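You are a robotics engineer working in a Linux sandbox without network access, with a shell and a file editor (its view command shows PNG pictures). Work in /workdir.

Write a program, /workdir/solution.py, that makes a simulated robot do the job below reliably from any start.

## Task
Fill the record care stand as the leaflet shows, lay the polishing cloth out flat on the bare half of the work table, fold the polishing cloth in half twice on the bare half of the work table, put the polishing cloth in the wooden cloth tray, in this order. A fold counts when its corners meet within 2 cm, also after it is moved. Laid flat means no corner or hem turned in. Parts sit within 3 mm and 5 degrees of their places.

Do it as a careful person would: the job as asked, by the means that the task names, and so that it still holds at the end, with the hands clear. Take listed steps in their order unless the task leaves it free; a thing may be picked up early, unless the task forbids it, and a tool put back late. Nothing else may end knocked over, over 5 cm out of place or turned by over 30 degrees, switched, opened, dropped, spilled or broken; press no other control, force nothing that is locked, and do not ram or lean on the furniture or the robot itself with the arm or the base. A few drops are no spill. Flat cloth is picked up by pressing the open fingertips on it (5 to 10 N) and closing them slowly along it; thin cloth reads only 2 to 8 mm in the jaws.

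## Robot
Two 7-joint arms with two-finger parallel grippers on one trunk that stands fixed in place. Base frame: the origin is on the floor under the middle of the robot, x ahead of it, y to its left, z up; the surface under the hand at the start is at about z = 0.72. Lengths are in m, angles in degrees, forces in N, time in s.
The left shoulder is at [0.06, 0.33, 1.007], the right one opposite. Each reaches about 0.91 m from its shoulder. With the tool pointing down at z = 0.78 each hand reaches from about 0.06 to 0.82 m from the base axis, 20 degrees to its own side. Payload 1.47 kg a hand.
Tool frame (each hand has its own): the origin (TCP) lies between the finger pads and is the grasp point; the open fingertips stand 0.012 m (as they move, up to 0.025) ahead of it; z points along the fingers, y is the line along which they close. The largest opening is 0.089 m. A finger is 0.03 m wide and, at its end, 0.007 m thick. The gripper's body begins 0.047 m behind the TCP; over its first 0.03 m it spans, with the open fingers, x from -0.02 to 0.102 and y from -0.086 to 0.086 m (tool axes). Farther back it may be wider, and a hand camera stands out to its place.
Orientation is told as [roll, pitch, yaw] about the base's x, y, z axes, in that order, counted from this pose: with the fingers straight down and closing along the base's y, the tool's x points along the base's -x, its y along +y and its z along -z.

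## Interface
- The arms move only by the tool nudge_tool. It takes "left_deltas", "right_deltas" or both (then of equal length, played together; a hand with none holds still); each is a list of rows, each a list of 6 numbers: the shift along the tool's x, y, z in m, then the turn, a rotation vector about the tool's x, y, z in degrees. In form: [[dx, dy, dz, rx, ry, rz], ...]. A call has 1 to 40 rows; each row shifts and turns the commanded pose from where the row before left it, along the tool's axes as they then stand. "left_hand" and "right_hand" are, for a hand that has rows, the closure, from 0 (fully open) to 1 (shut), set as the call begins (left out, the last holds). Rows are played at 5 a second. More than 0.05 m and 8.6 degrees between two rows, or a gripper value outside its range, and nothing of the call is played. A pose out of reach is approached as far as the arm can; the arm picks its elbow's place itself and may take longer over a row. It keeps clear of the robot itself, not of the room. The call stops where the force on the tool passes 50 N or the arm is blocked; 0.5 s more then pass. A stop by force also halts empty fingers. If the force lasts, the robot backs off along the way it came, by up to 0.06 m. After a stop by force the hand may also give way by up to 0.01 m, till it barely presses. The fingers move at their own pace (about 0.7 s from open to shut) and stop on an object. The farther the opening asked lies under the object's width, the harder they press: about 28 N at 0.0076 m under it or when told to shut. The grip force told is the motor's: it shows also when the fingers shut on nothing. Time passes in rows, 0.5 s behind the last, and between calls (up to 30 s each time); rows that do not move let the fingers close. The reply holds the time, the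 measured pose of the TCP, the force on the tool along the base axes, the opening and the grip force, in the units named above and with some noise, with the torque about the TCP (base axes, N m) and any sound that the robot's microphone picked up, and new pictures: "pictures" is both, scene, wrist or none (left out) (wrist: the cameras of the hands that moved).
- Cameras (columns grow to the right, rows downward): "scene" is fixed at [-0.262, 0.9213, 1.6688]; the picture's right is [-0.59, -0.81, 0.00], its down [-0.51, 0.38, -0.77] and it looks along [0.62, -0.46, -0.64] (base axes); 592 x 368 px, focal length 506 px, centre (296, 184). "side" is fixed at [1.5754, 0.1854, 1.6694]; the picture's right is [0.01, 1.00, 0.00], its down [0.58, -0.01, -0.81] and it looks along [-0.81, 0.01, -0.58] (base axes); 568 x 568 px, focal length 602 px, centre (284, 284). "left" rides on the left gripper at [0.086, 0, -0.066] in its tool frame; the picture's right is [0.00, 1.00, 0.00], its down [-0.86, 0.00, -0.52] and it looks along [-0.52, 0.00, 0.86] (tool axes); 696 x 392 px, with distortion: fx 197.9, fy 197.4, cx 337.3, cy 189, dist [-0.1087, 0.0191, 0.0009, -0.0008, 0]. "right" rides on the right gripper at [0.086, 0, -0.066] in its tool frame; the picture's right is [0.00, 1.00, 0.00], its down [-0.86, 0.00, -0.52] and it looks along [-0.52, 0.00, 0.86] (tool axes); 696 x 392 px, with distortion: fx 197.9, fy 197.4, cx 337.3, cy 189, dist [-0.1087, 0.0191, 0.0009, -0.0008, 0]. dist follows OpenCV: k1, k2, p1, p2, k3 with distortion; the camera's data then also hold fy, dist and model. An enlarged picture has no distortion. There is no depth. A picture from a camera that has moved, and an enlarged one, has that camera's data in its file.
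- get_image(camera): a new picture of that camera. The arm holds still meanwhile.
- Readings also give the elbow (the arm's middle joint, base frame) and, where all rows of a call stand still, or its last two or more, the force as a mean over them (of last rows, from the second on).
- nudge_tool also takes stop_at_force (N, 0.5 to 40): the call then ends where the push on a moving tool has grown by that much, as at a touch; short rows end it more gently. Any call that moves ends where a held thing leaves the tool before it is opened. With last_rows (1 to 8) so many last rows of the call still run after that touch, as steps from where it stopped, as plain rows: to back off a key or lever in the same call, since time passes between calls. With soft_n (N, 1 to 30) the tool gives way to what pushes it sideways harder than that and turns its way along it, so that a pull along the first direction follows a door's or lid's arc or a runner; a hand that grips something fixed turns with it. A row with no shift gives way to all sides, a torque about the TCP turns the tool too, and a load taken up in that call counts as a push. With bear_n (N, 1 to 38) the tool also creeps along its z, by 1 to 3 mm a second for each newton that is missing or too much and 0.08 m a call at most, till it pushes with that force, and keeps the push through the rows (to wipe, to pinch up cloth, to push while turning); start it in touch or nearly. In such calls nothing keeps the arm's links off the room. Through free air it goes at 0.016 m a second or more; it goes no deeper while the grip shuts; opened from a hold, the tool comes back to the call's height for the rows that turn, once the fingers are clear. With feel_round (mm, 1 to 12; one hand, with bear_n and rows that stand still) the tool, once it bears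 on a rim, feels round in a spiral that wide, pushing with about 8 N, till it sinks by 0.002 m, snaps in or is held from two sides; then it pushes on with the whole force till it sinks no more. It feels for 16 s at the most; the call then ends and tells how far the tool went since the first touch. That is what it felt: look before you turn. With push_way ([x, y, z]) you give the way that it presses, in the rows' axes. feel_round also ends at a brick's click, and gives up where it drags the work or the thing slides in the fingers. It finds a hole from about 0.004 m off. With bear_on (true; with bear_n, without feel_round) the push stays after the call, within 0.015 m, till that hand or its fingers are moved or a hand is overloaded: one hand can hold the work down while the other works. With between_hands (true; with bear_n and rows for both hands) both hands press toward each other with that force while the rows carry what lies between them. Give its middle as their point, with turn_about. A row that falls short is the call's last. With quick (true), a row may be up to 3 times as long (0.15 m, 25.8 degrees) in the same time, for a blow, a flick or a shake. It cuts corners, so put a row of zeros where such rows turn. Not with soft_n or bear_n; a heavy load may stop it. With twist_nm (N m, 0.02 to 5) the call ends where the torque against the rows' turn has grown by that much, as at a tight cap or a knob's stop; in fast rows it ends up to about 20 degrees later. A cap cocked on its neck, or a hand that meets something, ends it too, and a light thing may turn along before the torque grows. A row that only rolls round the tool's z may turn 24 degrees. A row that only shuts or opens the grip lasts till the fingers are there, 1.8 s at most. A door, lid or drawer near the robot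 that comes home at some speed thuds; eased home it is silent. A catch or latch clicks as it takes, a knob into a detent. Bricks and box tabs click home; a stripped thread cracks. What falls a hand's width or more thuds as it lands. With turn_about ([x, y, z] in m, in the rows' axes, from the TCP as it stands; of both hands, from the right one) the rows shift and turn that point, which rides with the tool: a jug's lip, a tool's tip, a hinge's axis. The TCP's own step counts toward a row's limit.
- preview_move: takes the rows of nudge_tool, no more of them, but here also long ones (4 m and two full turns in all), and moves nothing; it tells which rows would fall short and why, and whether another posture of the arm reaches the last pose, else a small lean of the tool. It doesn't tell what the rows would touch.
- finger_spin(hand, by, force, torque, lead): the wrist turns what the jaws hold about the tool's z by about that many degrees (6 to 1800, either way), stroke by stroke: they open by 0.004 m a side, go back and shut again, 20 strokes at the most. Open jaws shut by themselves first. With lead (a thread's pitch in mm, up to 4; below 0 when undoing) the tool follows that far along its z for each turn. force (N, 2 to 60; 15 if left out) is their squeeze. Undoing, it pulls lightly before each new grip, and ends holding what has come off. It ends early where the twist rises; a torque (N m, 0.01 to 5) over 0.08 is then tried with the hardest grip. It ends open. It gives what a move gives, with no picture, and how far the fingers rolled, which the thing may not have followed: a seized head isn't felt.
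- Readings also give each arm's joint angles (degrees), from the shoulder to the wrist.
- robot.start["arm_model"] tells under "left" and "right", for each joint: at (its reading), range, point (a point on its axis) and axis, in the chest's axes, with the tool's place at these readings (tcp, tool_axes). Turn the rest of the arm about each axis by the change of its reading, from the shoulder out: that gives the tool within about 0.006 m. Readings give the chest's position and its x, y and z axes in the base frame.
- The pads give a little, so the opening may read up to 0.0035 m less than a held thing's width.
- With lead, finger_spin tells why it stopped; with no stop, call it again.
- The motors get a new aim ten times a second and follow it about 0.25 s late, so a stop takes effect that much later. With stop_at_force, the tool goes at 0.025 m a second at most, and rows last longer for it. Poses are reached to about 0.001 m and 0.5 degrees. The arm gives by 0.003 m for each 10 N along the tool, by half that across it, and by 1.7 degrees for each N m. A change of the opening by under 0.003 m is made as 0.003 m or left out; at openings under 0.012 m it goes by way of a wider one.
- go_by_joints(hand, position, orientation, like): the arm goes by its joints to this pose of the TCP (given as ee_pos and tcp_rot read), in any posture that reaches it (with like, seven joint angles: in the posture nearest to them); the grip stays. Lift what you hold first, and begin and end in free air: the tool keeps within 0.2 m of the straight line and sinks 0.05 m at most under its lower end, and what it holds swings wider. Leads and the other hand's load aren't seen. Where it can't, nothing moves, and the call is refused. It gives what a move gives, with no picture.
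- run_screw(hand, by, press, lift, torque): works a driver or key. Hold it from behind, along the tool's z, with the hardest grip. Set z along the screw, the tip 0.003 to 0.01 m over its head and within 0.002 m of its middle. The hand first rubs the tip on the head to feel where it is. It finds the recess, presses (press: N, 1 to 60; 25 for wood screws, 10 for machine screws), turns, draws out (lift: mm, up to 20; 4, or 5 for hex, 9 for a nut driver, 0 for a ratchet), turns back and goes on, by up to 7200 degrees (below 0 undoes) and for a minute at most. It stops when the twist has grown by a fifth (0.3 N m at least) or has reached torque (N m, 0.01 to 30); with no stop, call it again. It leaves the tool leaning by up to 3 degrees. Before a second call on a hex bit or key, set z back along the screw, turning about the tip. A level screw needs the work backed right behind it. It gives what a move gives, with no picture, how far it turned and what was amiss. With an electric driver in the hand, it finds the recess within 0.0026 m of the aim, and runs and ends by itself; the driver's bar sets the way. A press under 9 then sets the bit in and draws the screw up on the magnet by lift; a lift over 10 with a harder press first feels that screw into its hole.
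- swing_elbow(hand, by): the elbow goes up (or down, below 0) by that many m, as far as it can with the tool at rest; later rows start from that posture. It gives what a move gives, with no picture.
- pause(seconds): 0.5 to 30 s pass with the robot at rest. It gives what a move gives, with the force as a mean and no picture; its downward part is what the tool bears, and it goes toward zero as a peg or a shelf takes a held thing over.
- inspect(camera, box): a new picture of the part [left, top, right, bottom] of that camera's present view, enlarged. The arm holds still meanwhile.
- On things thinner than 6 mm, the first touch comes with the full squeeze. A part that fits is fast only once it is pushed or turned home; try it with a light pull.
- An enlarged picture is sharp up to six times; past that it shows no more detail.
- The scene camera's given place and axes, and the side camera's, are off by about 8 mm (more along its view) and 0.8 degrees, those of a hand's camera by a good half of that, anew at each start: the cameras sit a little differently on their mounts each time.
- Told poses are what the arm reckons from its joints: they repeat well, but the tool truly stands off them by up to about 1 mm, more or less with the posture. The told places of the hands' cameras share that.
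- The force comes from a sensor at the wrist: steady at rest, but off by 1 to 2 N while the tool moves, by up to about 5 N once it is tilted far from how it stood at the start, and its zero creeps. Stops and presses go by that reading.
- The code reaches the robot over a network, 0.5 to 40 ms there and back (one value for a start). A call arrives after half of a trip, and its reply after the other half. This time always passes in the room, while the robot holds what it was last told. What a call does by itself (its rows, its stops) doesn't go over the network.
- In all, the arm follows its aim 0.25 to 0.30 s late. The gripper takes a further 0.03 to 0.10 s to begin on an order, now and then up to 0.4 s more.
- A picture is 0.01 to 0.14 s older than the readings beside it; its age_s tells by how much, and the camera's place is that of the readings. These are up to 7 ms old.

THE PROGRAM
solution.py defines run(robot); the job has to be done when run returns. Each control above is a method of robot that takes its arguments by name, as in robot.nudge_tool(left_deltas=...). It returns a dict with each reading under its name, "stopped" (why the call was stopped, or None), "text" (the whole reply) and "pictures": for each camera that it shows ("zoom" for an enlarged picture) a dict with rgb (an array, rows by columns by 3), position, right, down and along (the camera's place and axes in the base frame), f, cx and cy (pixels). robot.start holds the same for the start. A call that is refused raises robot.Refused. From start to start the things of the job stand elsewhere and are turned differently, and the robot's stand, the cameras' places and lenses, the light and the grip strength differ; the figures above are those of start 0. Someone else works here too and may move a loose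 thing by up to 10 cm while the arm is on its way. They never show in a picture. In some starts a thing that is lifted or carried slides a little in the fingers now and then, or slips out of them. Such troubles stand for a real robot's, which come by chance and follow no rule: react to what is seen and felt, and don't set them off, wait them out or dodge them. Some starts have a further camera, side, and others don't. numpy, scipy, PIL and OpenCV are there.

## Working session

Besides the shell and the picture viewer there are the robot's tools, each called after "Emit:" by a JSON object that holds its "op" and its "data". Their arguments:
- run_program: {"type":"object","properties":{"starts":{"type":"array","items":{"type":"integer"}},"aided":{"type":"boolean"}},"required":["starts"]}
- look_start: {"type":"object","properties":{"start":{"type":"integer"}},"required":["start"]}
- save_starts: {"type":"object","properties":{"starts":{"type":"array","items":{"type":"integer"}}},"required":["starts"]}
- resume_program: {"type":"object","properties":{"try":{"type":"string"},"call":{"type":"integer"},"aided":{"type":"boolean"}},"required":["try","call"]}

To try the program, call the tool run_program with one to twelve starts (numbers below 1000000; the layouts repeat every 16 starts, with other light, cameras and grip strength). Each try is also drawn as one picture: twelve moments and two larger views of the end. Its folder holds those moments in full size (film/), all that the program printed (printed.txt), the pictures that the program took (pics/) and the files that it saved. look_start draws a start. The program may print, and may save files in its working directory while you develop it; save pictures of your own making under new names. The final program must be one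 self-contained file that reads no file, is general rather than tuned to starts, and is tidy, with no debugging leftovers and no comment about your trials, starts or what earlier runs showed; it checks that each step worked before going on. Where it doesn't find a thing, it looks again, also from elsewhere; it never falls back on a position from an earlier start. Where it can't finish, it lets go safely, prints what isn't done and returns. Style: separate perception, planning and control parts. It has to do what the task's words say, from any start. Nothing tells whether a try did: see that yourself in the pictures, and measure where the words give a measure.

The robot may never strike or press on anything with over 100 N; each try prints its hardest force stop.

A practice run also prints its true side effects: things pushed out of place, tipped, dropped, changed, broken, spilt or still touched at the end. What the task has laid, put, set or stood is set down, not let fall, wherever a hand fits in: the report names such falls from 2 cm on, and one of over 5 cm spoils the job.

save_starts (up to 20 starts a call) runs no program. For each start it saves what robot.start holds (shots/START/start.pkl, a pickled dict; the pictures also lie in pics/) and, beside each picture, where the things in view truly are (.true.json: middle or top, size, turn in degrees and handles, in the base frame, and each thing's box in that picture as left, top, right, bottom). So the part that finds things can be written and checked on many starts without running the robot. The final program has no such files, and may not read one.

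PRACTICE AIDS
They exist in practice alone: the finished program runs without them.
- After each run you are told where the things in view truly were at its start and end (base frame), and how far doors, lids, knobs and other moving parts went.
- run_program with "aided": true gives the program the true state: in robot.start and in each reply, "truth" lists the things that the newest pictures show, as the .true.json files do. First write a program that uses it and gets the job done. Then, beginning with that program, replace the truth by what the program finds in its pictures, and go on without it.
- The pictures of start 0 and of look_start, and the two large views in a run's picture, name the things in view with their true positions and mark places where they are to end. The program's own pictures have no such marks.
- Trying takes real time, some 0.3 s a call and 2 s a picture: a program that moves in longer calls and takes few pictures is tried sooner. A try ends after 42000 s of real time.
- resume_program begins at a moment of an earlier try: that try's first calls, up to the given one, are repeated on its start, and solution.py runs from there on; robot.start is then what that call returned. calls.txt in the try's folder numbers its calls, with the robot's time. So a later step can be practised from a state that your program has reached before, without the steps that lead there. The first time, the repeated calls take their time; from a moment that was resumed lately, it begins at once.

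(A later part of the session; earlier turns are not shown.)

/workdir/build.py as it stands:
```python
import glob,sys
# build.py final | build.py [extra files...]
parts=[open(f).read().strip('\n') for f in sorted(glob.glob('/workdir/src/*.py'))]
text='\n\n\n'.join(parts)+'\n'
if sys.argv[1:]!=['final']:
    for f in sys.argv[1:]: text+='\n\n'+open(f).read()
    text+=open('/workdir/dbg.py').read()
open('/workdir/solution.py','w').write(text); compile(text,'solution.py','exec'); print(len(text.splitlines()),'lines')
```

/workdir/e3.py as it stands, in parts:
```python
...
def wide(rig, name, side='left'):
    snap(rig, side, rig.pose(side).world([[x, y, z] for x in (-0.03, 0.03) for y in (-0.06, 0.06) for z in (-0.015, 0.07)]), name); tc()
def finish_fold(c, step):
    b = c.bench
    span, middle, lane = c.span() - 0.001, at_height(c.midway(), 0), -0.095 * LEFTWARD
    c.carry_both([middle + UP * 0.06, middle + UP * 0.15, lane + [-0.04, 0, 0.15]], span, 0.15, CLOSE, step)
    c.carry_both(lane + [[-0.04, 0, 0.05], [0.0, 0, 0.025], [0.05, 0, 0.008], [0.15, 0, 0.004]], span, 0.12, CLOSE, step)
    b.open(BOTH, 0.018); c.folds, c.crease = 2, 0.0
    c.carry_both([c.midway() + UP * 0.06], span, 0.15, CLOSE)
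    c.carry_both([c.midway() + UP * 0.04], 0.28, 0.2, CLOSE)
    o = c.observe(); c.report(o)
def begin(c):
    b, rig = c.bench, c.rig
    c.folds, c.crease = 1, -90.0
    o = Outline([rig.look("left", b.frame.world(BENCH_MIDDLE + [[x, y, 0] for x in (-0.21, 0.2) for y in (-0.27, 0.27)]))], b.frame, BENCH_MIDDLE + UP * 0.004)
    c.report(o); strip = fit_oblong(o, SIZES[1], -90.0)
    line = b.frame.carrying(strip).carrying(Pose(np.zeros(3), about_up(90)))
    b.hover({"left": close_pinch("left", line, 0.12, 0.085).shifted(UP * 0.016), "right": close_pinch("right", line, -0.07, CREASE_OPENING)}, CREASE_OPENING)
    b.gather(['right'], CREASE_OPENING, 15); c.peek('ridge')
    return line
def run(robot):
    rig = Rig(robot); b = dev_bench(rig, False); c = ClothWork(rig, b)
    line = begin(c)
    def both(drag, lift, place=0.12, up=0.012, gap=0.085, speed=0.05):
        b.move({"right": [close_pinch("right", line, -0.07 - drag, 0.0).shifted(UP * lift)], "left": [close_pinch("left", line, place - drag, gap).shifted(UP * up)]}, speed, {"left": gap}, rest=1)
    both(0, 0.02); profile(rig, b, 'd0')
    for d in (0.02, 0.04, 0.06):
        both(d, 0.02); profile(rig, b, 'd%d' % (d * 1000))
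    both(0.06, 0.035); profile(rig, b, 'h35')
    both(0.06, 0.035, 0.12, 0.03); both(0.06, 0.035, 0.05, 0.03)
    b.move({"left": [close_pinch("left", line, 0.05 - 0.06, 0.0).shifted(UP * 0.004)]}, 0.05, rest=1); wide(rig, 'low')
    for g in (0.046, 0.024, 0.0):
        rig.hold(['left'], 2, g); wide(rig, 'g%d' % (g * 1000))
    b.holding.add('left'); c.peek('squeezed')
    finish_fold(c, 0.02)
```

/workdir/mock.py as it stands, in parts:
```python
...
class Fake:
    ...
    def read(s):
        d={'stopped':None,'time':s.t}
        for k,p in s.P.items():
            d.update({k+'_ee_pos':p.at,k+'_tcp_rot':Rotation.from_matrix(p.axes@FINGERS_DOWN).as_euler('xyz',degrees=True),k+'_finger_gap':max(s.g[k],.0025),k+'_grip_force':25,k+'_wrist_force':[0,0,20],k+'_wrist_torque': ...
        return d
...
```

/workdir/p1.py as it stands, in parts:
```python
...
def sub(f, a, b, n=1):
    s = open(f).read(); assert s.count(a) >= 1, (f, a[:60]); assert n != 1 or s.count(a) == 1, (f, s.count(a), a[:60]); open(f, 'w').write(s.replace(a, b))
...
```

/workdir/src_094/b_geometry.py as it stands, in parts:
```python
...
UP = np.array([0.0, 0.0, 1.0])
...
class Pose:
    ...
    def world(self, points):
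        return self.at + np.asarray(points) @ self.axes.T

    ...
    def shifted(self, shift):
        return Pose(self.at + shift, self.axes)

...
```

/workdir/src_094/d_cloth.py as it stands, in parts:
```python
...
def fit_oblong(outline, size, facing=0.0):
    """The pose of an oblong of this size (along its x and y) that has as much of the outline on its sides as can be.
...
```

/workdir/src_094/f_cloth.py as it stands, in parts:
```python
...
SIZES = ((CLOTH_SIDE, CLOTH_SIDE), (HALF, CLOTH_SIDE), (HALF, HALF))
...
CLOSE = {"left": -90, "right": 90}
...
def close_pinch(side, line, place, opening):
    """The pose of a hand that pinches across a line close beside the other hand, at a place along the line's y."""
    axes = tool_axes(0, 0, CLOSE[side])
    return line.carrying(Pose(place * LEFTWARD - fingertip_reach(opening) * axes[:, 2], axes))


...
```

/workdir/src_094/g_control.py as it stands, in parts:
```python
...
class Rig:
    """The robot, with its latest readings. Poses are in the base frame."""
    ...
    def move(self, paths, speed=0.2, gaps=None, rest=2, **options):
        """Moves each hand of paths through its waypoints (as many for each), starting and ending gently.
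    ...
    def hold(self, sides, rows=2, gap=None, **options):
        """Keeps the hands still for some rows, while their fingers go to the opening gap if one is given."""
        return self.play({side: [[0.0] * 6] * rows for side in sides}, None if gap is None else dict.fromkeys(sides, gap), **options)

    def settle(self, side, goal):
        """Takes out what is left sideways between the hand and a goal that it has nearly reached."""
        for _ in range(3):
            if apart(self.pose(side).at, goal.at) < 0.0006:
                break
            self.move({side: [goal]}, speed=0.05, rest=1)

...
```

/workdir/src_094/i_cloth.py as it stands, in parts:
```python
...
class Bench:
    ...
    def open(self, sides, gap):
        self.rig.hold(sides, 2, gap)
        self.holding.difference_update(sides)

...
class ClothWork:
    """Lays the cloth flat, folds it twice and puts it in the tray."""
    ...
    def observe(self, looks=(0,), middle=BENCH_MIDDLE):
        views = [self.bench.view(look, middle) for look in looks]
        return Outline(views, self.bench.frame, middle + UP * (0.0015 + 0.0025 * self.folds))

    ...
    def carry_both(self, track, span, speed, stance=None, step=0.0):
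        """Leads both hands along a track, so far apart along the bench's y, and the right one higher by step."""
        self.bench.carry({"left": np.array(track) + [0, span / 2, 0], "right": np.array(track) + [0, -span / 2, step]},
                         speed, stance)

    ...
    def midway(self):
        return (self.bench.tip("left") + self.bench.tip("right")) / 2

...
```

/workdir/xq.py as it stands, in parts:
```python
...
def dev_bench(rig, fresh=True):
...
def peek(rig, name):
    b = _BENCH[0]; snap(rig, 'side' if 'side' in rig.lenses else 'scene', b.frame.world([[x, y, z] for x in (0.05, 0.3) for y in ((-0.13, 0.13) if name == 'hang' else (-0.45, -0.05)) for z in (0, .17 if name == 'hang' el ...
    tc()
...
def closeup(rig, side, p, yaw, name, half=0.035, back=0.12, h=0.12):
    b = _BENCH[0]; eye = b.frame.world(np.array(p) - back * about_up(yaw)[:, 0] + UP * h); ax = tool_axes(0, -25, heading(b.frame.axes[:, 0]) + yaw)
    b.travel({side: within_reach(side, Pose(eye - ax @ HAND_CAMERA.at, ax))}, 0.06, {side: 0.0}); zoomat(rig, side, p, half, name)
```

```bash
cd /workdir && cat sm.py; ls runs/095_start32 | head -50; grep -v '^#' runs/095_start32/log.txt | cut -c1-220; python sm.py 095 5 1500
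```

```text
import glob,cv2,numpy as np,sys
# sm.py RUN cols width -> montage of all s*.png of the run
cols,w=int(sys.argv[2]),int(sys.argv[3]); ims=[]
for f in sorted(glob.glob('runs/'+sys.argv[1]+'*/s[0-9]*.png')):
    if len(sys.argv)>4 and not any(k in f for k in sys.argv[4].split(',')): continue
    i=cv2.imread(f); h=w*9//16; k=min(w/i.shape[1],h/i.shape[0]); i=cv2.resize(i,None,fx=k,fy=k,interpolation=cv2.INTER_AREA); o=np.zeros((h,w,3),np.uint8); o[:i.shape[0],:i.shape[1]]=i[:h,:w]
    cv2.putText(o,f[9:-4].replace('start',''),(3,12),0,.42,(255,255,255),1); ims.append(o)
ims+=[0*ims[0]]*(-len(ims)%cols)
cv2.imwrite('v/a.png',np.vstack([np.hstack(ims[i:i+cols]) for i in range(0,len(ims),cols)]))
calls.txt
film
film.png
log.txt
pics
printed.txt
s001_state.png
s012_d0.png
s014_d20.png
s016_d40.png
s018_d60.png
s020_h35.png
s024_low.png
s026_g46.png
s028_g24.png
s030_g0.png
s038_state.png
solution.py
v001.pkl
v012.pkl
v014.pkl
v016.pkl
v018.pkl
v020.pkl
v024.pkl
v026.pkl
v028.pkl
v030.pkl
v038.pkl
261.0 #1 look left
261.0   SEEN f1 area 0.50 [175.5 -40. ] -86.8 sides [-3. -3. -3. -4.] [2. 3. 4. 1.] corners [3. 4. 2. 4.] excess [1.3 2.9] uneven 0.010
261.0   TRUE [[11, 25, 1], [323, 42, 3], [332, 42, 1], [19, 26, 2]] open 0.51 top 7 sides [  8. 312.   9. 313.] MEET 321
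270.0 #2 nudge 40 {'left_hand': 0.48, 'right_hand': 0.48} l [537.9 296.7 784.7] [ -0.3   0.2 -86.8] gap 45.9 g0 F[ 0.   0.3 -0.2] r [551.3  34.8 777.1] [-0.1  0.4 92.7] gap 46.5 g0 F[ 0.2  0.3 -0.2] 
270.7 #3 nudge 1  l [537.8 296.7 785. ] [ -0.2   0.2 -86.9] gap 45.9 g0 F[ 0.1  0.5 -0.2] r [550.9  34.9 777.4] [-0.2  0.3 92.8] gap 46.5 g0 F[ 0.1  0.1 -0.2] 
272.3 #4 nudge 5  l [539.  261.2 779.4] [  0.2   0.  -86.8] gap 45.9 g0 F[-0.2  0.7 -0.9] r [549.   71.8 772.6] [ 0.2 -0.2 93.2] gap 46.5 g0 F[-0.1 -0.4  0. ] 
274.1 #5 nudge 6  l [538.  260.6 754. ] [  0.1  -0.1 -86.8] gap 45.9 g0 F[-0.3  0.2 -0.2] r [548.9  70.7 747.8] [-0.2  0.1 93.2] gap 46.5 g0 F[ 0.  -0.1 -0.1] 
275.6 #6 nudge 2 {'bear_n': 15} r [552.1  73.7 744.3] [-0.3 -0.3 93.2] gap 46.5 g2 F[-0.1 -0.4 10.4] 
277.3 #7 nudge 3 {'right_hand': 0.57, 'bear_n': 15} r [552.6  74.3 745.3] [-0.5 -0.5 93.1] gap 37.5 g2 F[-1.5 -1.9 16.2] 
278.4 #8 nudge 3 {'right_hand': 0.66, 'bear_n': 15} r [553.9  74.4 746.2] [-0.4 -0.6 93.2] gap 28.5 g1 F[ 0.2 -0.4 15.5] 
279.8 #9 nudge 3 {'right_hand': 0.75, 'bear_n': 15} r [553.2  74.2 746.7] [-0.1 -0.7 93.2] gap 18.9 g1 F[ 0.  -0.9 15.2] 
280.9 #10 nudge 3 {'right_hand': 1.0, 'bear_n': 15} r [552.9  74.7 746.2] [ 0.1 -0.6 93.4] gap 3.6 g7 F[-1.1 -0.7 15.4] 
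280.9   GAPS ridge [(45.9, 0), (3.6, 7)] 
282.5 #11 nudge 5 {'left_hand': 0.04} l [539.1 260.4 745.6] [ -0.3   0.2 -86.8] gap 85.2 g0 F[-0.2  0.4 -0.3] r [546.1  67.8 752.5] [ 0.8  0.7 92.9] gap 3.3 g6 F[ 0.   0.  -0.2] 
282.5 #12 look left
282.5   PIC d0 tipR [ 176.1 -113.6    8. ] tipL [169.2  79.4  12.1]
282.5   TRUE [[14, 5, 1], [322, 21, 3], [331, 19, 1], [22, 7, 2]] open 0.48 top 25 sides [  8. 308.   9. 309.] MEET 317
284.3 #13 nudge 6 {'left_hand': 0.04} l [540.  241.4 745.7] [  0.1   0.  -86.9] gap 85.2 g0 F[-0.4  0.8 -0.3] r [549.8  51.1 763.9] [ 0.   0.3 93. ] gap 3.3 g6 F[-0.2  0.  -0.2] 
284.3 #14 look left
284.3   PIC d20 tipR [ 180.1 -130.1   19.4] tipL [170.2  60.3  12.2]
284.3   TRUE [[23, 3, 1], [315, 19, 3], [325, 18, 1], [31, 5, 2]] open 0.48 top 35 sides [  8. 292.  10. 294.] MEET 302
286.1 #15 nudge 6 {'left_hand': 0.04} l [540.2 221.3 745.5] [  0.1   0.  -86.9] gap 85.2 g0 F[-0.1  0.4 -0.8] r [551.3  31.3 764.4] [-0.3 -0.2 93. ] gap 3.3 g6 F[ 0.   0.  -0.1] 
286.1 #16 look left
286.1   PIC d40 tipR [ 181.7 -149.7   19.9] tipL [170.4  40.2  12. ]
286.1   TRUE [[37, -2, 1], [304, 11, 3], [314, 10, 1], [45, -1, 2]] open 0.45 top 37 sides [  8. 267.  10. 269.] MEET 277
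287.9 #17 nudge 6 {'left_hand': 0.04} l [542.  200.2 745.7] [  0.1   0.  -86.9] gap 85.2 g0 F[-0.3  0.6 -0.9] r [552.3  11.2 764.4] [ 0.1 -0.3 93.4] gap 3.3 g6 F[-0.1 -0.1  0. ] 
287.9 #18 look left
287.9   PIC d60 tipR [ 182.6 -169.8   19.9] tipL [172.3  19.1  12.2]
287.9   TRUE [[49, -12, 1], [293, 0, 3], [303, 0, 1], [57, -12, 2]] open 0.44 top 38 sides [  8. 244.  10. 246.] MEET 254
289.5 #19 nudge 5 {'left_hand': 0.04} l [542.6 201.2 745.7] [ -0.3   0.2 -86.8] gap 85.2 g0 F[-0.2  0.6 -0.9] r [552.7  11.4 779. ] [ 0.3  0.1 93.3] gap 3.3 g6 F[ 0.   0.  -0.3] 
289.5 #20 look left
289.5   PIC h35 tipR [ 182.9 -169.7   34.5] tipL [172.8  20.2  12.2]
289.5   TRUE [[50, -16, 1], [293, -6, 2], [303, -6, 1], [58, -16, 2]] open 0.43 top 50 sides [  8. 243.  10. 245.] MEET 253
291.1 #21 nudge 5 {'left_hand': 0.04} l [541.6 201.3 763.3] [ -0.1  -0.5 -86.9] gap 85.2 g0 F[-0.3  0.4 -0.4] r [552.3  11.1 779.7] [-0.4 -0.1 92.9] gap 3.3 g5 F[ 0.1 -0.1 -0.1] 
293.8 #22 nudge 11 {'left_hand': 0.04} l [545.7 130.6 763.4] [  0.2  -0.1 -86.8] gap 85.2 g0 F[-0.1  0.8 -0.9] r [552.   10.6 778.5] [ 0.3  0.1 93.3] gap 3.3 g6 F[0.1 0.1 0. ] 
295.4 #23 nudge 5  l [545.6 132.  749. ] [ -0.2   0.2 -86.8] gap 85.2 g0 F[-0.1  0.7 -0.8] 
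295.4 #24 look left
295.4   TRUE [[51, -17, 1], [293, -7, 2], [303, -7, 1], [59, -16, 2]] open 0.42 top 49 sides [  8. 242.  10. 244.] MEET 252
296.8 #25 nudge 2 {'left_hand': 0.48} l [545.6 131.9 749.1] [ -0.2   0.2 -86.8] gap 45.9 g0 F[-0.4  0.5 -0.9] 
296.8 #26 look left
296.8   TRUE [[51, -17, 1], [293, -7, 2], [303, -7, 1], [59, -16, 2]] open 0.42 top 49 sides [  8. 242.  10. 244.] MEET 252
302.5 #27 nudge 2 {'left_hand': 0.73} l [545.6 131.9 749.1] [ -0.2   0.2 -86.8] gap 24.0 g0 F[-0.3  0.9 -0.7] 
302.5 #28 look left
302.5   TRUE [[52, -17, 2], [289, -8, 2], [300, -8, 1], [59, -17, 3]] open 0.42 top 48 sides [  7. 237.  11. 241.] MEET 248
303.9 #29 nudge 2 {'left_hand': 1.0} l [546.6 130.8 752.1] [ -0.1   0.1 -86.9] gap 5.1 g17 F[-0.5  0.   4.5] 
303.9 #30 look left
303.9   TRUE [[65, -14, 3], [281, -11, 2], [298, -9, 1], [66, -16, 2]] open 0.39 top 49 sides [  2. 216.  17. 232.] MEET 233
303.9   GAPS squeezed [(5.1, 17), (3.3, 6)] 
307.9 #31 nudge 17  l [328.9 146.6 890.4] [ -0.1   0.1 -89.8] gap 2.7 g27 F[-0.2  0.1 -0.4] r [329.4  27.5 913.9] [-0.1  0.  90. ] gap 3.3 g6 F[ 0.  -0.2 -0.1] 
311.9 #32 nudge 17  l [520.8 144.5 751.7] [  0.2   0.1 -90.4] gap 2.7 g27 F[-1.7 -0.3  3.9] r [518.9  26.2 768. ] [-0.1  0.  90. ] gap 3.3 g7 F[0.2 0.  0.1] 
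313.9 #33 nudge 2 {'left_hand': 0.8, 'right_hand': 0.8} l [521.9 144.7 752. ] [  0.2   0.1 -90.4] gap 18.0 g0 F[ 0.   0.6 -0.7] r [519.8  25.8 768.3] [-0.1  0.  90. ] gap 18.3 g0 F[ 0.2 -0.1  0. ] 
315.8 #34 nudge 7  l [518.7 145.2 816.7] [ -0.3  -0.1 -89.9] gap 18.0 g0 F[-0.2  0.9 -0.4] r [520.4  25.9 820.1] [-0.1  0.  90. ] gap 18.3 g0 F[0.1 0.3 0. ] 
317.8 #35 nudge 7  l [518.8 225.1 858. ] [  0.1   0.3 -90. ] gap 18.0 g0 F[ 0.   0.6 -0.5] r [519.5 -54.9 857. ] [-0.1  0.  90. ] gap 18.3 g0 F[-0.1  0.1  0.1] 
326.4 #36 nudge 40 {'left_hand': 1.0} l [ 529.9  182.2 1079.2] [-0.1 -3.2  0.1] gap 0.0 g22 F[-0.2  1.  -0.9] r [ 360.  -359.2 1050.4] [  0.    0.2 -50. ] gap 18.3 g0 F[ 0.3  0.  -0.1] 
327.1 #37 nudge 1  l [ 529.9  182.3 1079. ] [-0.1 -3.1  0.1] gap 0.0 g22 F[-0.1  0.8 -0.7] r [ 360.  -359.2 1050.5] [  0.    0.2 -50.1] gap 18.3 g0 F[0.3 0.  0. ] 
327.1 #38 look left
327.1   SEEN f2 area 0.25 [114.4 -67.3] -9.5 sides [-2. -3. -4. -2.] [-1.  4.  1.  4.] corners [-1.  3.  5.  2.] excess [ 4.  -1.2] uneven 0.016
327.1   TRUE [[52, 21, 4], [63, 12, 1], [47, 21, 1], [52, 20, 3]] open 0.26 top 17 sides [ 1. 15. 18.  5.] MEET 18
327.1 done real 2056
```

View /workdir/v/a.png

```text
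read_image /workdir/v/a.png failed: ret.returncode=1, ret.stderr=b'convert: the picture is 7500x2529 pixels; each side may be at most 4096\n'
```

```bash
cd /workdir && python sm.py 095 3 520
```

```text
(no output)
```

View /workdir/v/a.png

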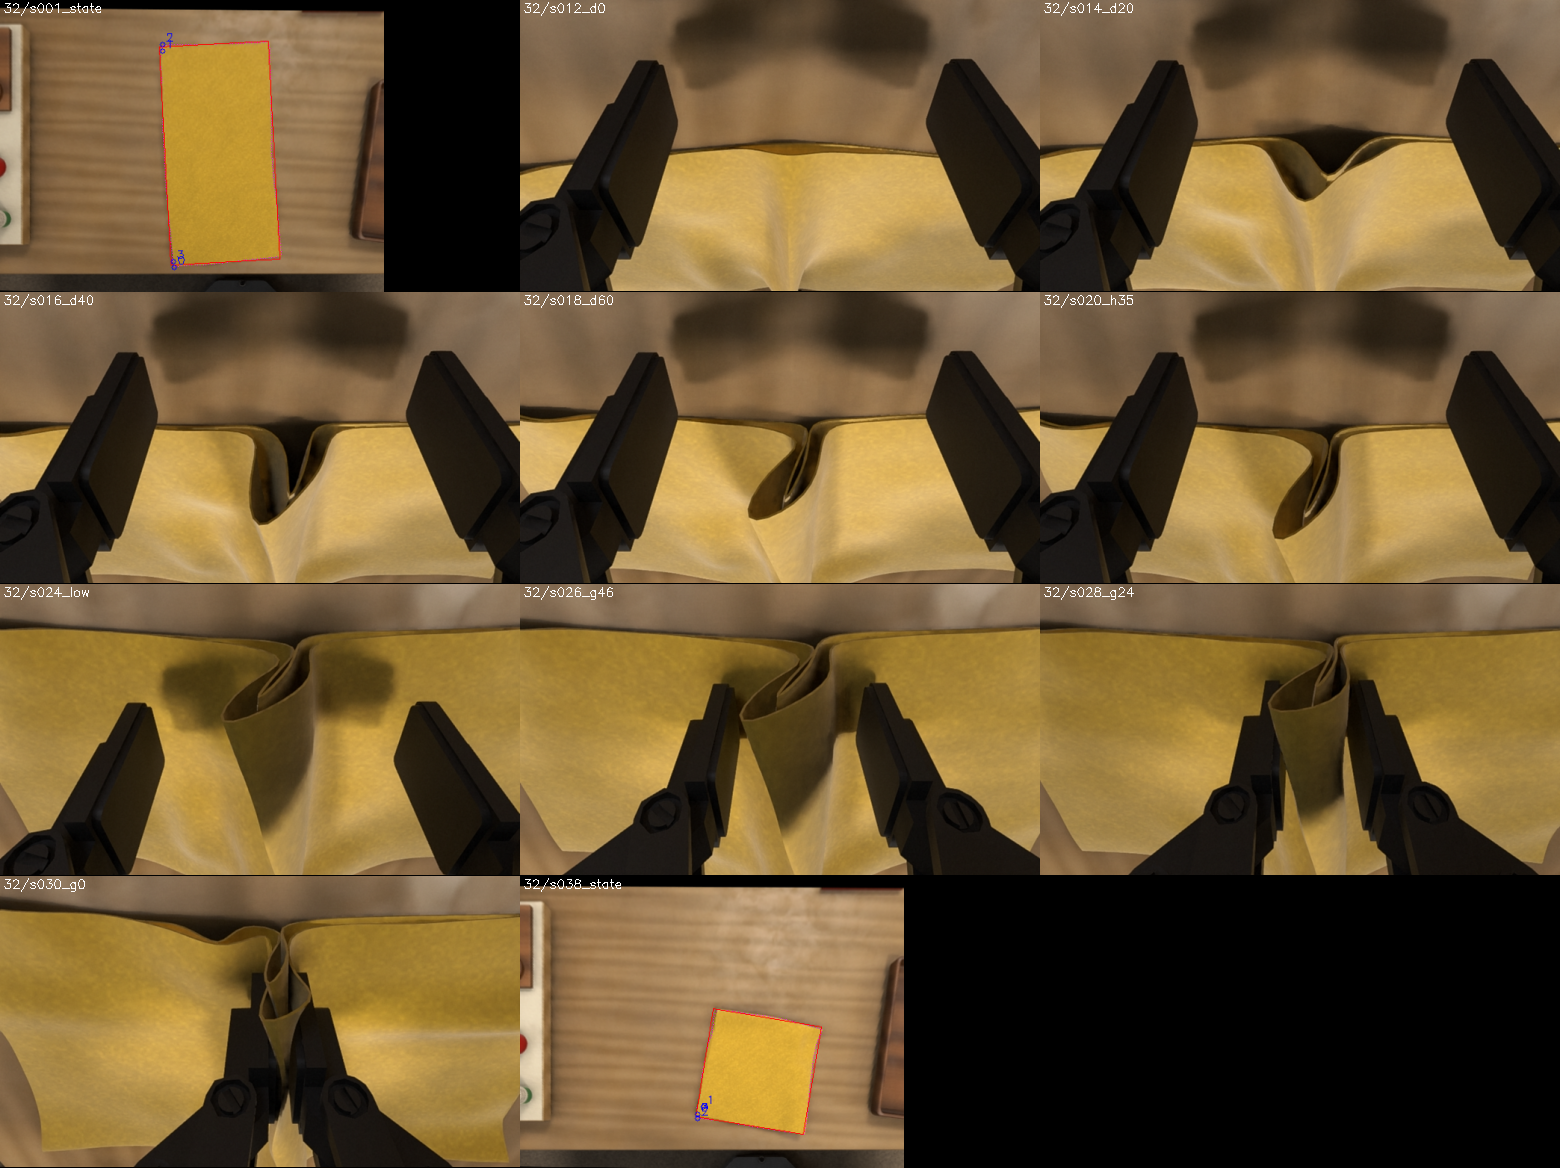

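```bash
cd /workdir && cat p1.py && python - <<'E'
s=open('e3.py').read()
i=s.index('def run(robot):')
s=s[:i]+'''def run(robot):
    rig = Rig(robot); b = dev_bench(rig, False); c = ClothWork(rig, b)
    line = begin(c, 0.05)
    def both(drag, lift, place=0.05, up=0.010, gap=0.07, speed=0.05):
        b.move({"right": [close_pinch("right", line, -0.07 - drag, 0.0).shifted(UP * lift)], "left": [close_pinch("left", line, place - drag, 0.0).shifted(UP * up)]}, speed, {"left": gap}, rest=1)
    both(0, 0.02); both(0.04, 0.02); wide(rig, 'd40')
    for g in (0.034, 0.017, 0.0):
        rig.hold(['left'], 2, g); wide(rig, 'g%d' % (g * 1000))
    b.holding.add('left'); c.peek('squeezed')
    finish_fold(c, 0.009)
'''
s=s.replace('def begin(c):','def begin(c, place):').replace('close_pinch("left", line, 0.12, 0.085)','close_pinch("left", line, place, 0.07)')
s=s.replace('''    c.carry_both([middle + UP * 0.06, middle + UP * 0.15, lane + [-0.04, 0, 0.15]], span, 0.15, CLOSE, step)
''','''    c.carry_both([middle + UP * 0.06, middle + UP * 0.15, lane + [-0.04, 0, 0.15]], span, 0.15, CLOSE, step); wide(c.rig, 'hang')
''')
open('e3.py','w').write(s)
E
python build.py xp.py xq.py e3.py
```

```text
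import re
def sub(f, a, b, n=1):
    s = open(f).read(); assert s.count(a) >= 1, (f, a[:60]); assert n != 1 or s.count(a) == 1, (f, s.count(a), a[:60]); open(f, 'w').write(s.replace(a, b))
def cut(f, start, end, new=''):
    s = open(f).read(); i = s.index(start); j = s.index(end, i + 1); open(f, 'w').write(s[:i] + new + s[j:])
2589 lines
```

Emit:
{"op": "resume_program", "data": {"try": "093_start32", "call": 139, "aided": true}}

```text
start 32: the program ran to its end; ended at 317 s after 28 calls; force stops 0; side effects: none; picture: runs/096_start32/film.png
truly, at the start (base frame, m): record wash bottle middle [0.53, 0.615, 0.8], turned -90.0 degrees; stylus fluid vial middle [0.45, 0.435, 0.78], turned -90.0 degrees; record weight middle [0.525, 0.53, 0.766], turned -90.0 degrees; single adaptor middle [0.448, 0.496, 0.754], turned -90.0 degrees; velvet record brush middle [0.447, 0.596, 0.763], turned -86.0 degrees; bubble level middle [0.52, 0.445, 0.757], turned -90.0 degrees; polishing cloth middle [0.554, 0.234, 0.742], its own corners [[0.574, 0.213, 0.721], [0.636, 0.168, 0.725], [0.55, 0.274, 0.721], [0.449, 0.256, 0.721]], 21% lying open; bare half of the work table top [0.65, 0.46, 0.72], turned -90.0 degrees; tray top [0.518, -0.177, 0.725], turned -98.0 degrees; cream care board middle [0.565, 0.53, 0.734], turned -90.0 degrees; record care stand middle [0.65, 0.53, 0.76], turned -90.0 degrees; wooden cloth tray middle [0.518, -0.177, 0.731], turned -98.0 degrees
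truly, at the end (base frame, m): record wash bottle middle [0.53, 0.615, 0.8], turned -90.0 degrees; stylus fluid vial middle [0.45, 0.435, 0.78], turned -90.0 degrees; record weight middle [0.525, 0.53, 0.766], turned -90.0 degrees; single adaptor middle [0.448, 0.496, 0.754], turned -90.0 degrees; velvet record brush middle [0.447, 0.596, 0.763], turned -86.0 degrees; bubble level middle [0.52, 0.445, 0.757], turned -90.0 degrees; polishing cloth middle [0.472, 0.113, 0.723], its own corners [[0.404, 0.194, 0.723], [0.416, 0.188, 0.721], [0.402, 0.196, 0.721], [0.405, 0.193, 0.722]], 26% lying open; bare half of the work table top [0.65, 0.46, 0.72], turned -90.0 degrees; tray top [0.518, -0.177, 0.725], turned -98.0 degrees; wooden cloth tray middle [0.518, -0.177, 0.731], turned -98.0 degrees
truly, parts that move: badge die slide slides from 0 (shut) to 100 (open) mm: 0 at the start, 0 to 0 on the way, 0 at the end; badge press plunger slides from 0 (shut) to 31 (open) mm: -0 at the start, -0 to -0 on the way, -0 at the end
```

```bash
cd /workdir; cut -c1-200 runs/096_start32/log.txt | tail -32; python sm.py 096 3 520
```

```text
277.9 #7 nudge 3 {'right_hand': 0.57, 'bear_n': 15} r [552.3  73.9 745.8] [-0.2 -0.8 93.1] gap 35.7 g2 F[-0.9 -1.8 15.8] 
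279.0 #8 nudge 3 {'right_hand': 0.66, 'bear_n': 15} r [552.6  74.6 746.2] [-0.1 -0.9 93. ] gap 27.9 g1 F[-0.1 -0.4 14.7] 
280.1 #9 nudge 3 {'right_hand': 0.75, 'bear_n': 15} r [552.6  74.9 746.5] [ 0.  -0.9 93.5] gap 18.3 g2 F[-0.6 -0.1 15.1] 
281.3 #10 nudge 3 {'right_hand': 1.0, 'bear_n': 15} r [553.1  74.7 745.9] [-0.1 -1.2 93.4] gap 2.7 g10 F[ 0.1  0.3 14. ] 
281.3   GAPS ridge [(45.9, 0), (2.7, 10)] 
282.9 #11 nudge 5 {'left_hand': 0.21} l [543.  191.1 754.4] [ -0.3   0.1 -87.2] gap 69.9 g0 F[ 0.   0.6 -0.6] r [544.2  68.2 752.9] [ 0.9  0.9 92.9] gap 2.7 g9 F[ 0.2 -0.1 -0.2] 
285.0 #12 nudge 8 {'left_hand': 0.21} l [544.4 150.6 754.7] [  0.1  -0.2 -86.7] gap 69.9 g0 F[-0.1  0.5 -0.4] r [550.9  30.4 764.3] [-0.2  0.2 93.4] gap 2.7 g9 F[ 0.1  0.1 -0.3] 
285.0 #13 look left
285.0   TRUE [[35, -4, 1], [304, 10, 3], [314, 10, 1], [43, -3, 3]] open 0.45 top 37 sides [  8. 269.  10. 271.] MEET 279
286.4 #14 nudge 2 {'left_hand': 0.62} l [544.4 150.7 754.6] [  0.1  -0.2 -86.7] gap 33.9 g0 F[-0.2  0.5 -0.4] 
286.4 #15 look left
286.4   TRUE [[35, -4, 1], [304, 10, 3], [314, 10, 1], [43, -3, 3]] open 0.45 top 36 sides [  8. 269.  10. 271.] MEET 279
292.2 #16 nudge 2 {'left_hand': 0.81} l [544.3 150.7 754.6] [  0.1  -0.2 -86.7] gap 17.1 g0 F[ 0.   0.6 -0.6] 
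292.2 #17 look left
292.2   TRUE [[37, -4, 2], [303, 10, 3], [313, 10, 1], [43, -3, 2]] open 0.45 top 36 sides [  6. 266.  10. 270.] MEET 276
293.8 #18 nudge 2 {'left_hand': 1.0} l [544.4 150.7 754.7] [  0.1  -0.2 -86.7] gap 2.7 g27 F[-0.2  0.5 -0.6] 
293.8 #19 look left
293.8   TRUE [[49, 0, 3], [289, 14, 3], [298, 14, 1], [52, -1, 2]] open 0.41 top 37 sides [  3. 240.   9. 246.] MEET 249
293.8   GAPS squeezed [(2.7, 27), (2.7, 9)] 
297.6 #20 nudge 16  l [329.6 145.7 893.5] [ -0.2   0.  -90.1] gap 2.7 g27 F[ 0.1  0.6 -1. ] r [329.4  26.6 902.4] [-0.2 -0.2 90. ] gap 2.7 g9 F[ 0.2 -0.1  0.1] 
297.6 #21 look left
297.6   TRUE [[-54, -9, 17], [-36, -2, 23], [-36, -1, 12], [-48, -6, 16]] open 0.06 top 176 sides [ 7. 20. 11. 14.] MEET 20
301.6 #22 nudge 17  l [522.5 145.  753.8] [  0.4   0.  -90. ] gap 2.7 g27 F[-2.6 -0.1  9.6] r [519.6  25.6 756.9] [ 0.   0.  89.9] gap 2.7 g8 F[ 0.2 -0.2  0.2] 
303.6 #23 nudge 2 {'left_hand': 0.8, 'right_hand': 0.8} l [523.5 145.5 754.5] [  0.4   0.  -90. ] gap 18.0 g0 F[-0.2  0.6 -0.6] r [519.6  25.7 757.1] [ 0.   0.  89.9] gap 18.0 g0 F[ 0.1 -0.2  0.2] 
305.5 #24 nudge 7  l [518.6 146.  810.1] [ -0.1   0.3 -90. ] gap 18.0 g0 F[-0.5  0.6 -0.6] r [522.1  26.2 815.3] [ 0.   0.  89.9] gap 18.0 g0 F[ 0.  -0.1 -0.2] 
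307.5 #25 nudge 7  l [520.8 225.3 851.6] [ -0.2  -0.1 -90. ] gap 18.0 g0 F[-0.1  0.7 -0.9] r [519.4 -54.3 851. ] [ 0.   0.  89.9] gap 18.0 g0 F[0.1 0.1 0.2] 
316.1 #26 nudge 40 {'left_hand': 1.0} l [ 528.7  182.1 1077.6] [-0.3 -3.3  2.4] gap 0.0 g22 F[-0.2  0.7 -0.5] r [ 363.4 -356.9 1048.2] [  0.1   0.2 -52.4] gap 18.0 g0 F[ 0.4 -0.3 -0.2] 
317.0 #27 nudge 2  l [ 528.7  182.2 1078.7] [-0.3 -3.3  0. ] gap 0.0 g22 F[-0.4  0.7 -0.5] r [ 361.6 -360.2 1050.5] [  0.    0.2 -49.9] gap 18.0 g0 F[0.2 0.  0.1] 
317.0 #28 look left
317.0   SEEN f2 area 0.26 [103.2 -70.2] -5.9 sides [-3. -4. -3. -3.] [-1.  2.  0.  1.] corners [-2.  2.  3.  1.] excess [4.4 1.7] uneven 0.013
317.0   TRUE [[34, 13, 3], [46, 7, 1], [32, 15, 1], [35, 12, 2]] open 0.26 top 17 sides [ 2. 14. 16.  4.] MEET 16
317.0 done real 373
```

View /workdir/v/a.png

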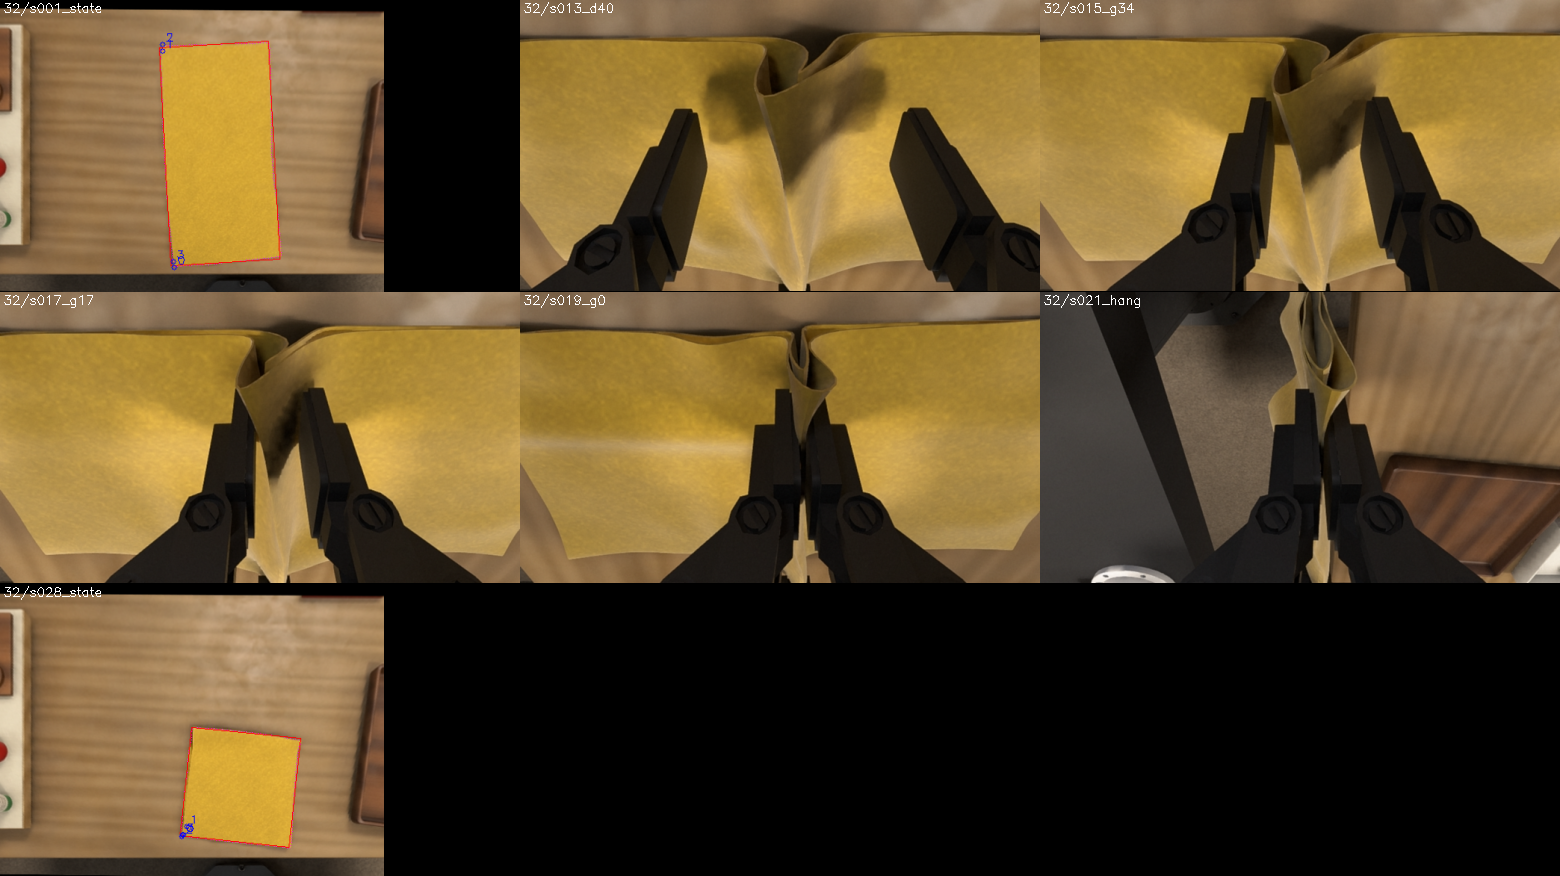

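```bash
cd /workdir && python - <<'E'
from p1 import *
sub('e3.py','line = begin(c, 0.05)','line = begin(c, 0.068)')
sub('e3.py','place=0.05, up=0.010','place=0.068, up=0.012')
sub('e3.py','lane + [[-0.04, 0, 0.05], [0.0, 0, 0.025], [0.05, 0, 0.008], [0.15, 0, 0.004]]','lane + [[-0.04, 0, 0.06], [0.0, 0, 0.035], [0.05, 0, 0.02], [0.15, 0, 0.016]]')
sub('e3.py','finish_fold(c, 0.009)','''finish_fold(c, 0.006)
    o = c.observe(); c.settle(o, fit_oblong(o, SIZES[2], 0.0)); c.report(c.observe())''')
sub('e3.py','for g in (0.034, 0.017, 0.0)','for g in (0.02, 0.0)')
E
python build.py xp.py xq.py e3.py
```

```text
2590 lines
```

Emit:
{"op": "resume_program", "data": {"try": "093_start32", "call": 139, "aided": true}}

```text
start 32: the program ran to its end; ended at 336 s after 43 calls; force stops 0; side effects: none; picture: runs/097_start32/film.png
truly, at the start (base frame, m): record wash bottle middle [0.53, 0.615, 0.8], turned -90.0 degrees; stylus fluid vial middle [0.45, 0.435, 0.78], turned -90.0 degrees; record weight middle [0.525, 0.53, 0.766], turned -90.0 degrees; single adaptor middle [0.448, 0.496, 0.754], turned -90.0 degrees; velvet record brush middle [0.447, 0.596, 0.763], turned -86.0 degrees; bubble level middle [0.52, 0.445, 0.757], turned -90.0 degrees; polishing cloth middle [0.554, 0.234, 0.742], its own corners [[0.574, 0.213, 0.721], [0.636, 0.168, 0.725], [0.55, 0.274, 0.721], [0.449, 0.256, 0.721]], 21% lying open; bare half of the work table top [0.65, 0.46, 0.72], turned -90.0 degrees; tray top [0.518, -0.177, 0.725], turned -98.0 degrees; cream care board middle [0.565, 0.53, 0.734], turned -90.0 degrees; record care stand middle [0.65, 0.53, 0.76], turned -90.0 degrees; wooden cloth tray middle [0.518, -0.177, 0.731], turned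 -98.0 degrees
truly, at the end (base frame, m): record wash bottle middle [0.53, 0.615, 0.8], turned -90.0 degrees; stylus fluid vial middle [0.45, 0.435, 0.78], turned -90.0 degrees; record weight middle [0.525, 0.53, 0.766], turned -90.0 degrees; single adaptor middle [0.448, 0.496, 0.754], turned -90.0 degrees; velvet record brush middle [0.447, 0.596, 0.763], turned -86.0 degrees; bubble level middle [0.52, 0.445, 0.757], turned -90.0 degrees; polishing cloth middle [0.562, 0.091, 0.723], its own corners [[0.489, 0.171, 0.723], [0.502, 0.168, 0.721], [0.487, 0.166, 0.722], [0.491, 0.167, 0.722]], 27% lying open; bare half of the work table top [0.65, 0.46, 0.72], turned -90.0 degrees; tray top [0.518, -0.177, 0.725], turned -98.0 degrees; wooden cloth tray middle [0.518, -0.177, 0.731], turned -98.0 degrees
truly, parts that move: badge die slide slides from 0 (shut) to 100 (open) mm: 0 at the start, 0 to 0 on the way, 0 at the end; badge press plunger slides from 0 (shut) to 31 (open) mm: -0 at the start, -0 to -0 on the way, -0 at the end
```

```bash
cd /workdir; grep -v '^[0-9.]* #' runs/097_start32/log.txt | cut -c1-200 | tail -22; grep nudge runs/097_start32/log.txt | sed -n 10,20p | cut -c1-200; python sm.py 097 4 400
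```

```text
261.0   SEEN f1 area 0.50 [175.2 -40.1] -86.8 sides [-3. -3. -3. -3.] [2. 3. 4. 2.] corners [3. 4. 2. 4.] excess [1.2 2.8] uneven 0.010
261.0   TRUE [[11, 25, 1], [323, 42, 3], [332, 42, 1], [19, 26, 2]] open 0.51 top 7 sides [  8. 312.   9. 313.] MEET 321
281.2   GAPS ridge [(45.9, 0), (3.3, 16)] 
284.7   TRUE [[37, -6, 1], [297, 10, 3], [307, 10, 1], [44, -6, 2]] open 0.45 top 36 sides [  7. 260.  10. 263.] MEET 270
286.0   TRUE [[37, -6, 1], [297, 10, 3], [307, 10, 1], [44, -5, 2]] open 0.45 top 35 sides [  7. 260.  10. 263.] MEET 270
287.2   TRUE [[50, 2, 1], [290, 12, 2], [296, 14, 1], [53, -1, 1]] open 0.42 top 36 sides [  4. 240.   6. 243.] MEET 246
287.2   GAPS squeezed [(3.3, 27), (2.4, 27)] 
291.0   TRUE [[-55, -13, 15], [-39, -12, 23], [-40, -14, 11], [-52, -18, 15]] open 0.06 top 173 sides [ 6. 18. 12. 13.] MEET 18
309.4   SEEN f2 area 0.26 [100.9 -89.5] -3.2 sides [-3. -4. -4. -2.] [ 1.  2. -0.  0.] corners [-3.  1.  0.  1.] excess [4.6 2.3] uneven 0.013
309.4   TRUE [[27, -8, 3], [42, -12, 1], [26, -12, 1], [30, -12, 2]] open 0.26 top 20 sides [ 5. 16. 16.  4.] MEET 16
310.7 > settle
317.9   DISAGREE 0.0 cm2
324.8   GAPS taken [(0.0, 20), (3.6, 27)] 
324.8   TRUE [[38, -8, 3], [51, -11, 1], [35, -12, 1], [39, -11, 2]] open 0.25 top 25 sides [ 3. 13. 16.  4.] MEET 16
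335.5   SEEN f2 area 0.26 [193.5 -90.8] -2.3 sides [-4. -3. -6. -2.] [-1.  1. -1.  0.] corners [ 0. -2.  2.  1.] excess [5.6 2.4] uneven 0.011
335.5   TRUE [[119, -10, 3], [132, -13, 1], [117, -15, 2], [121, -14, 2]] open 0.27 top 16 sides [ 5. 13. 15.  4.] MEET 15
335.5 done real 417
282.7 #11 nudge 5 {'left_hand': 0.21} l [540.6 208.6 756. ] [  0.2   0.1 -86.8] gap 69.9 g0 F[-0.3  0.3 -0.8] r [545.4  67.3 752.3] [ 0.5  0.5 93.3] gap 2.4 g27 F[ 0.4 -0.3 -0.2] 
284.7 #12 nudge 7 {'left_hand': 0.21} l [543.7 169.  756.7] [ -0.1  -0.3 -87.3] gap 69.9 g0 F[-0.4  0.5 -0.5] r [550.9  31.3 765.2] [ 0.2  0.1 93.3] gap 2.4 g27 F[-0.1  0.2 -0.2] 
286.0 #14 nudge 2 {'left_hand': 0.78} l [543.7 169.1 756.7] [ -0.1  -0.3 -87.3] gap 20.4 g0 F[-0.5  0.5 -0.5] 
287.2 #16 nudge 2 {'left_hand': 1.0} l [543.7 169.1 756.6] [ -0.1  -0.3 -87.3] gap 3.3 g27 F[-0.5  0.6 -0.5] 
291.0 #18 nudge 16  l [329.4 153.5 893.9] [ -0.2   0.4 -89.8] gap 3.3 g26 F[-0.5  0.6 -1. ] r [329.1  19.3 898.8] [-0.1  0.2 89.8] gap 2.4 g27 F[ 0.1 -0.2  0.1] 
295.0 #20 nudge 17  l [520.1 153.7 760.7] [  0.1  -0.3 -89.8] gap 3.3 g27 F[-0.1  0.9 -0.5] r [519.8  17.5 767.1] [-0.2 -0.1 89.8] gap 2.4 g27 F[-0.2 -0.2 -0.1] 
296.2 #21 nudge 2 {'left_hand': 0.8, 'right_hand': 0.8} l [520.7 153.2 760.8] [  0.1  -0.3 -89.8] gap 18.3 g0 F[-0.4  0.8 -0.6] r [519.8  17.5 767. ] [-0.2 -0.1 89.8] gap 17.7 g0 F[-0.1 -0.2 -0.2] 
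298.1 #22 nudge 7  l [519.7 154.1 823.4] [  0.4   0.1 -90.3] gap 18.3 g0 F[-0.4  0.5 -0.6] r [520.2  16.8 823.6] [-0.2 -0.1 89.8] gap 17.7 g0 F[ 0.2  0.  -0.3] 
300.1 #23 nudge 7  l [520.7 225.2 863. ] [ -0.2   0.  -89.9] gap 18.3 g0 F[-0.6  0.3 -0.3] r [520.7 -54.1 862.1] [ 0.2  0.1 90.3] gap 17.7 g0 F[ 0.  -0.2  0. ] 
308.6 #24 nudge 40 {'left_hand': 1.0} l [ 529.4  180.9 1078.8] [ 0.  -2.8 -0.3] gap 0.0 g19 F[-0.1  1.1 -1.1] r [ 359.8 -359.9 1050.3] [ -0.1  -0.2 -49.7] gap 17.7 g0 F[0.1 0.  0. ] 
309.4 #25 nudge 1  l [ 529.4  180.8 1078.7] [ 0.  -2.8 -0.2] gap 0.0 g20 F[-0.3  0.9 -0.9] r [ 360.1 -359.9 1050.3] [ -0.2  -0.2 -49.8] gap 17.7 g0 F[ 0.3 -0.2  0.3] 
```

View /workdir/v/a.png

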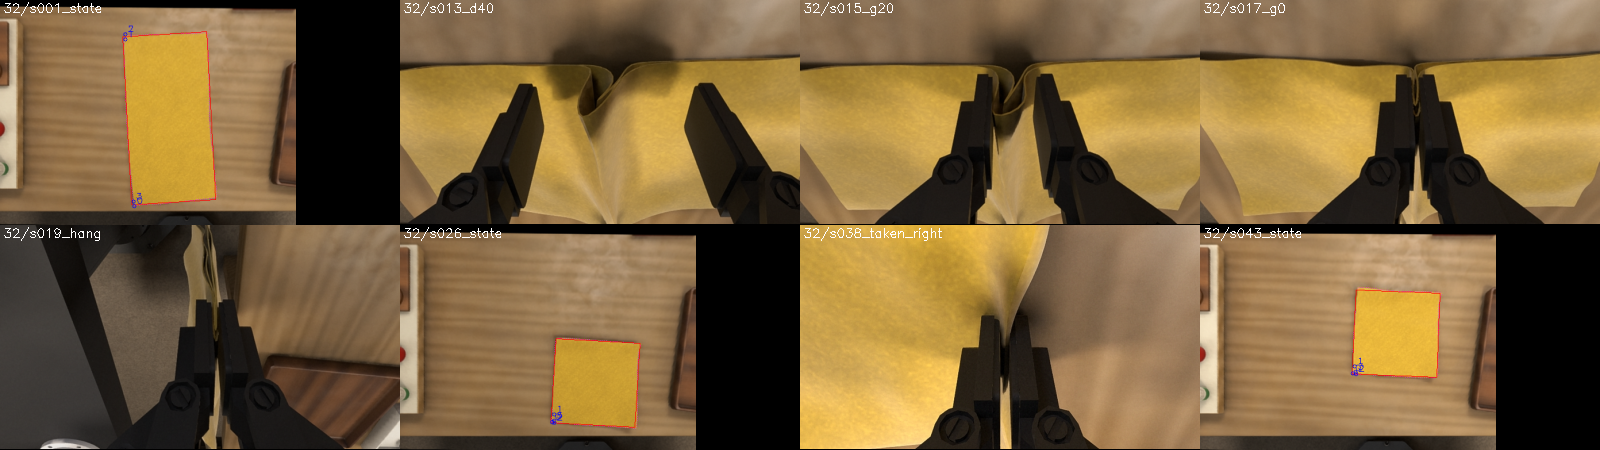

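```bash
cd /workdir && python - <<'E'
from p1 import *
sub('e3.py','''    c.carry_both([c.midway() + UP * 0.06], span, 0.15, CLOSE)
''','''    wide(c.rig, 'released')
    c.carry_both(lane + [[0.165, 0, 0.018], [0.188, 0, 0.014], [0.196, 0, 0.003]], span, 0.06, CLOSE); wide(c.rig, 'swept')
    c.carry_both([c.midway() + UP * 0.06], span, 0.15, CLOSE)
''')
sub('e3.py','''    o = c.observe(); c.settle(o, fit_oblong(o, SIZES[2], 0.0)); c.report(c.observe())''','''    def side_view(name):
        o = c.observe(); pk = fit_oblong(o, SIZES[2], 0.0); closeup(rig, 'left', pk.world([0.0, 0.07, 0.0]), -90, name, half=0.085, back=0.14, h=0.1); return o, pk
    o, pk = side_view('prof1'); c.settle(o, pk); c.report(c.observe()); side_view('prof2')''')
sub('e3.py','for g in (0.02, 0.0)','for g in (0.0,)')
E
python build.py xp.py xq.py e3.py
```

```text
2594 lines
```

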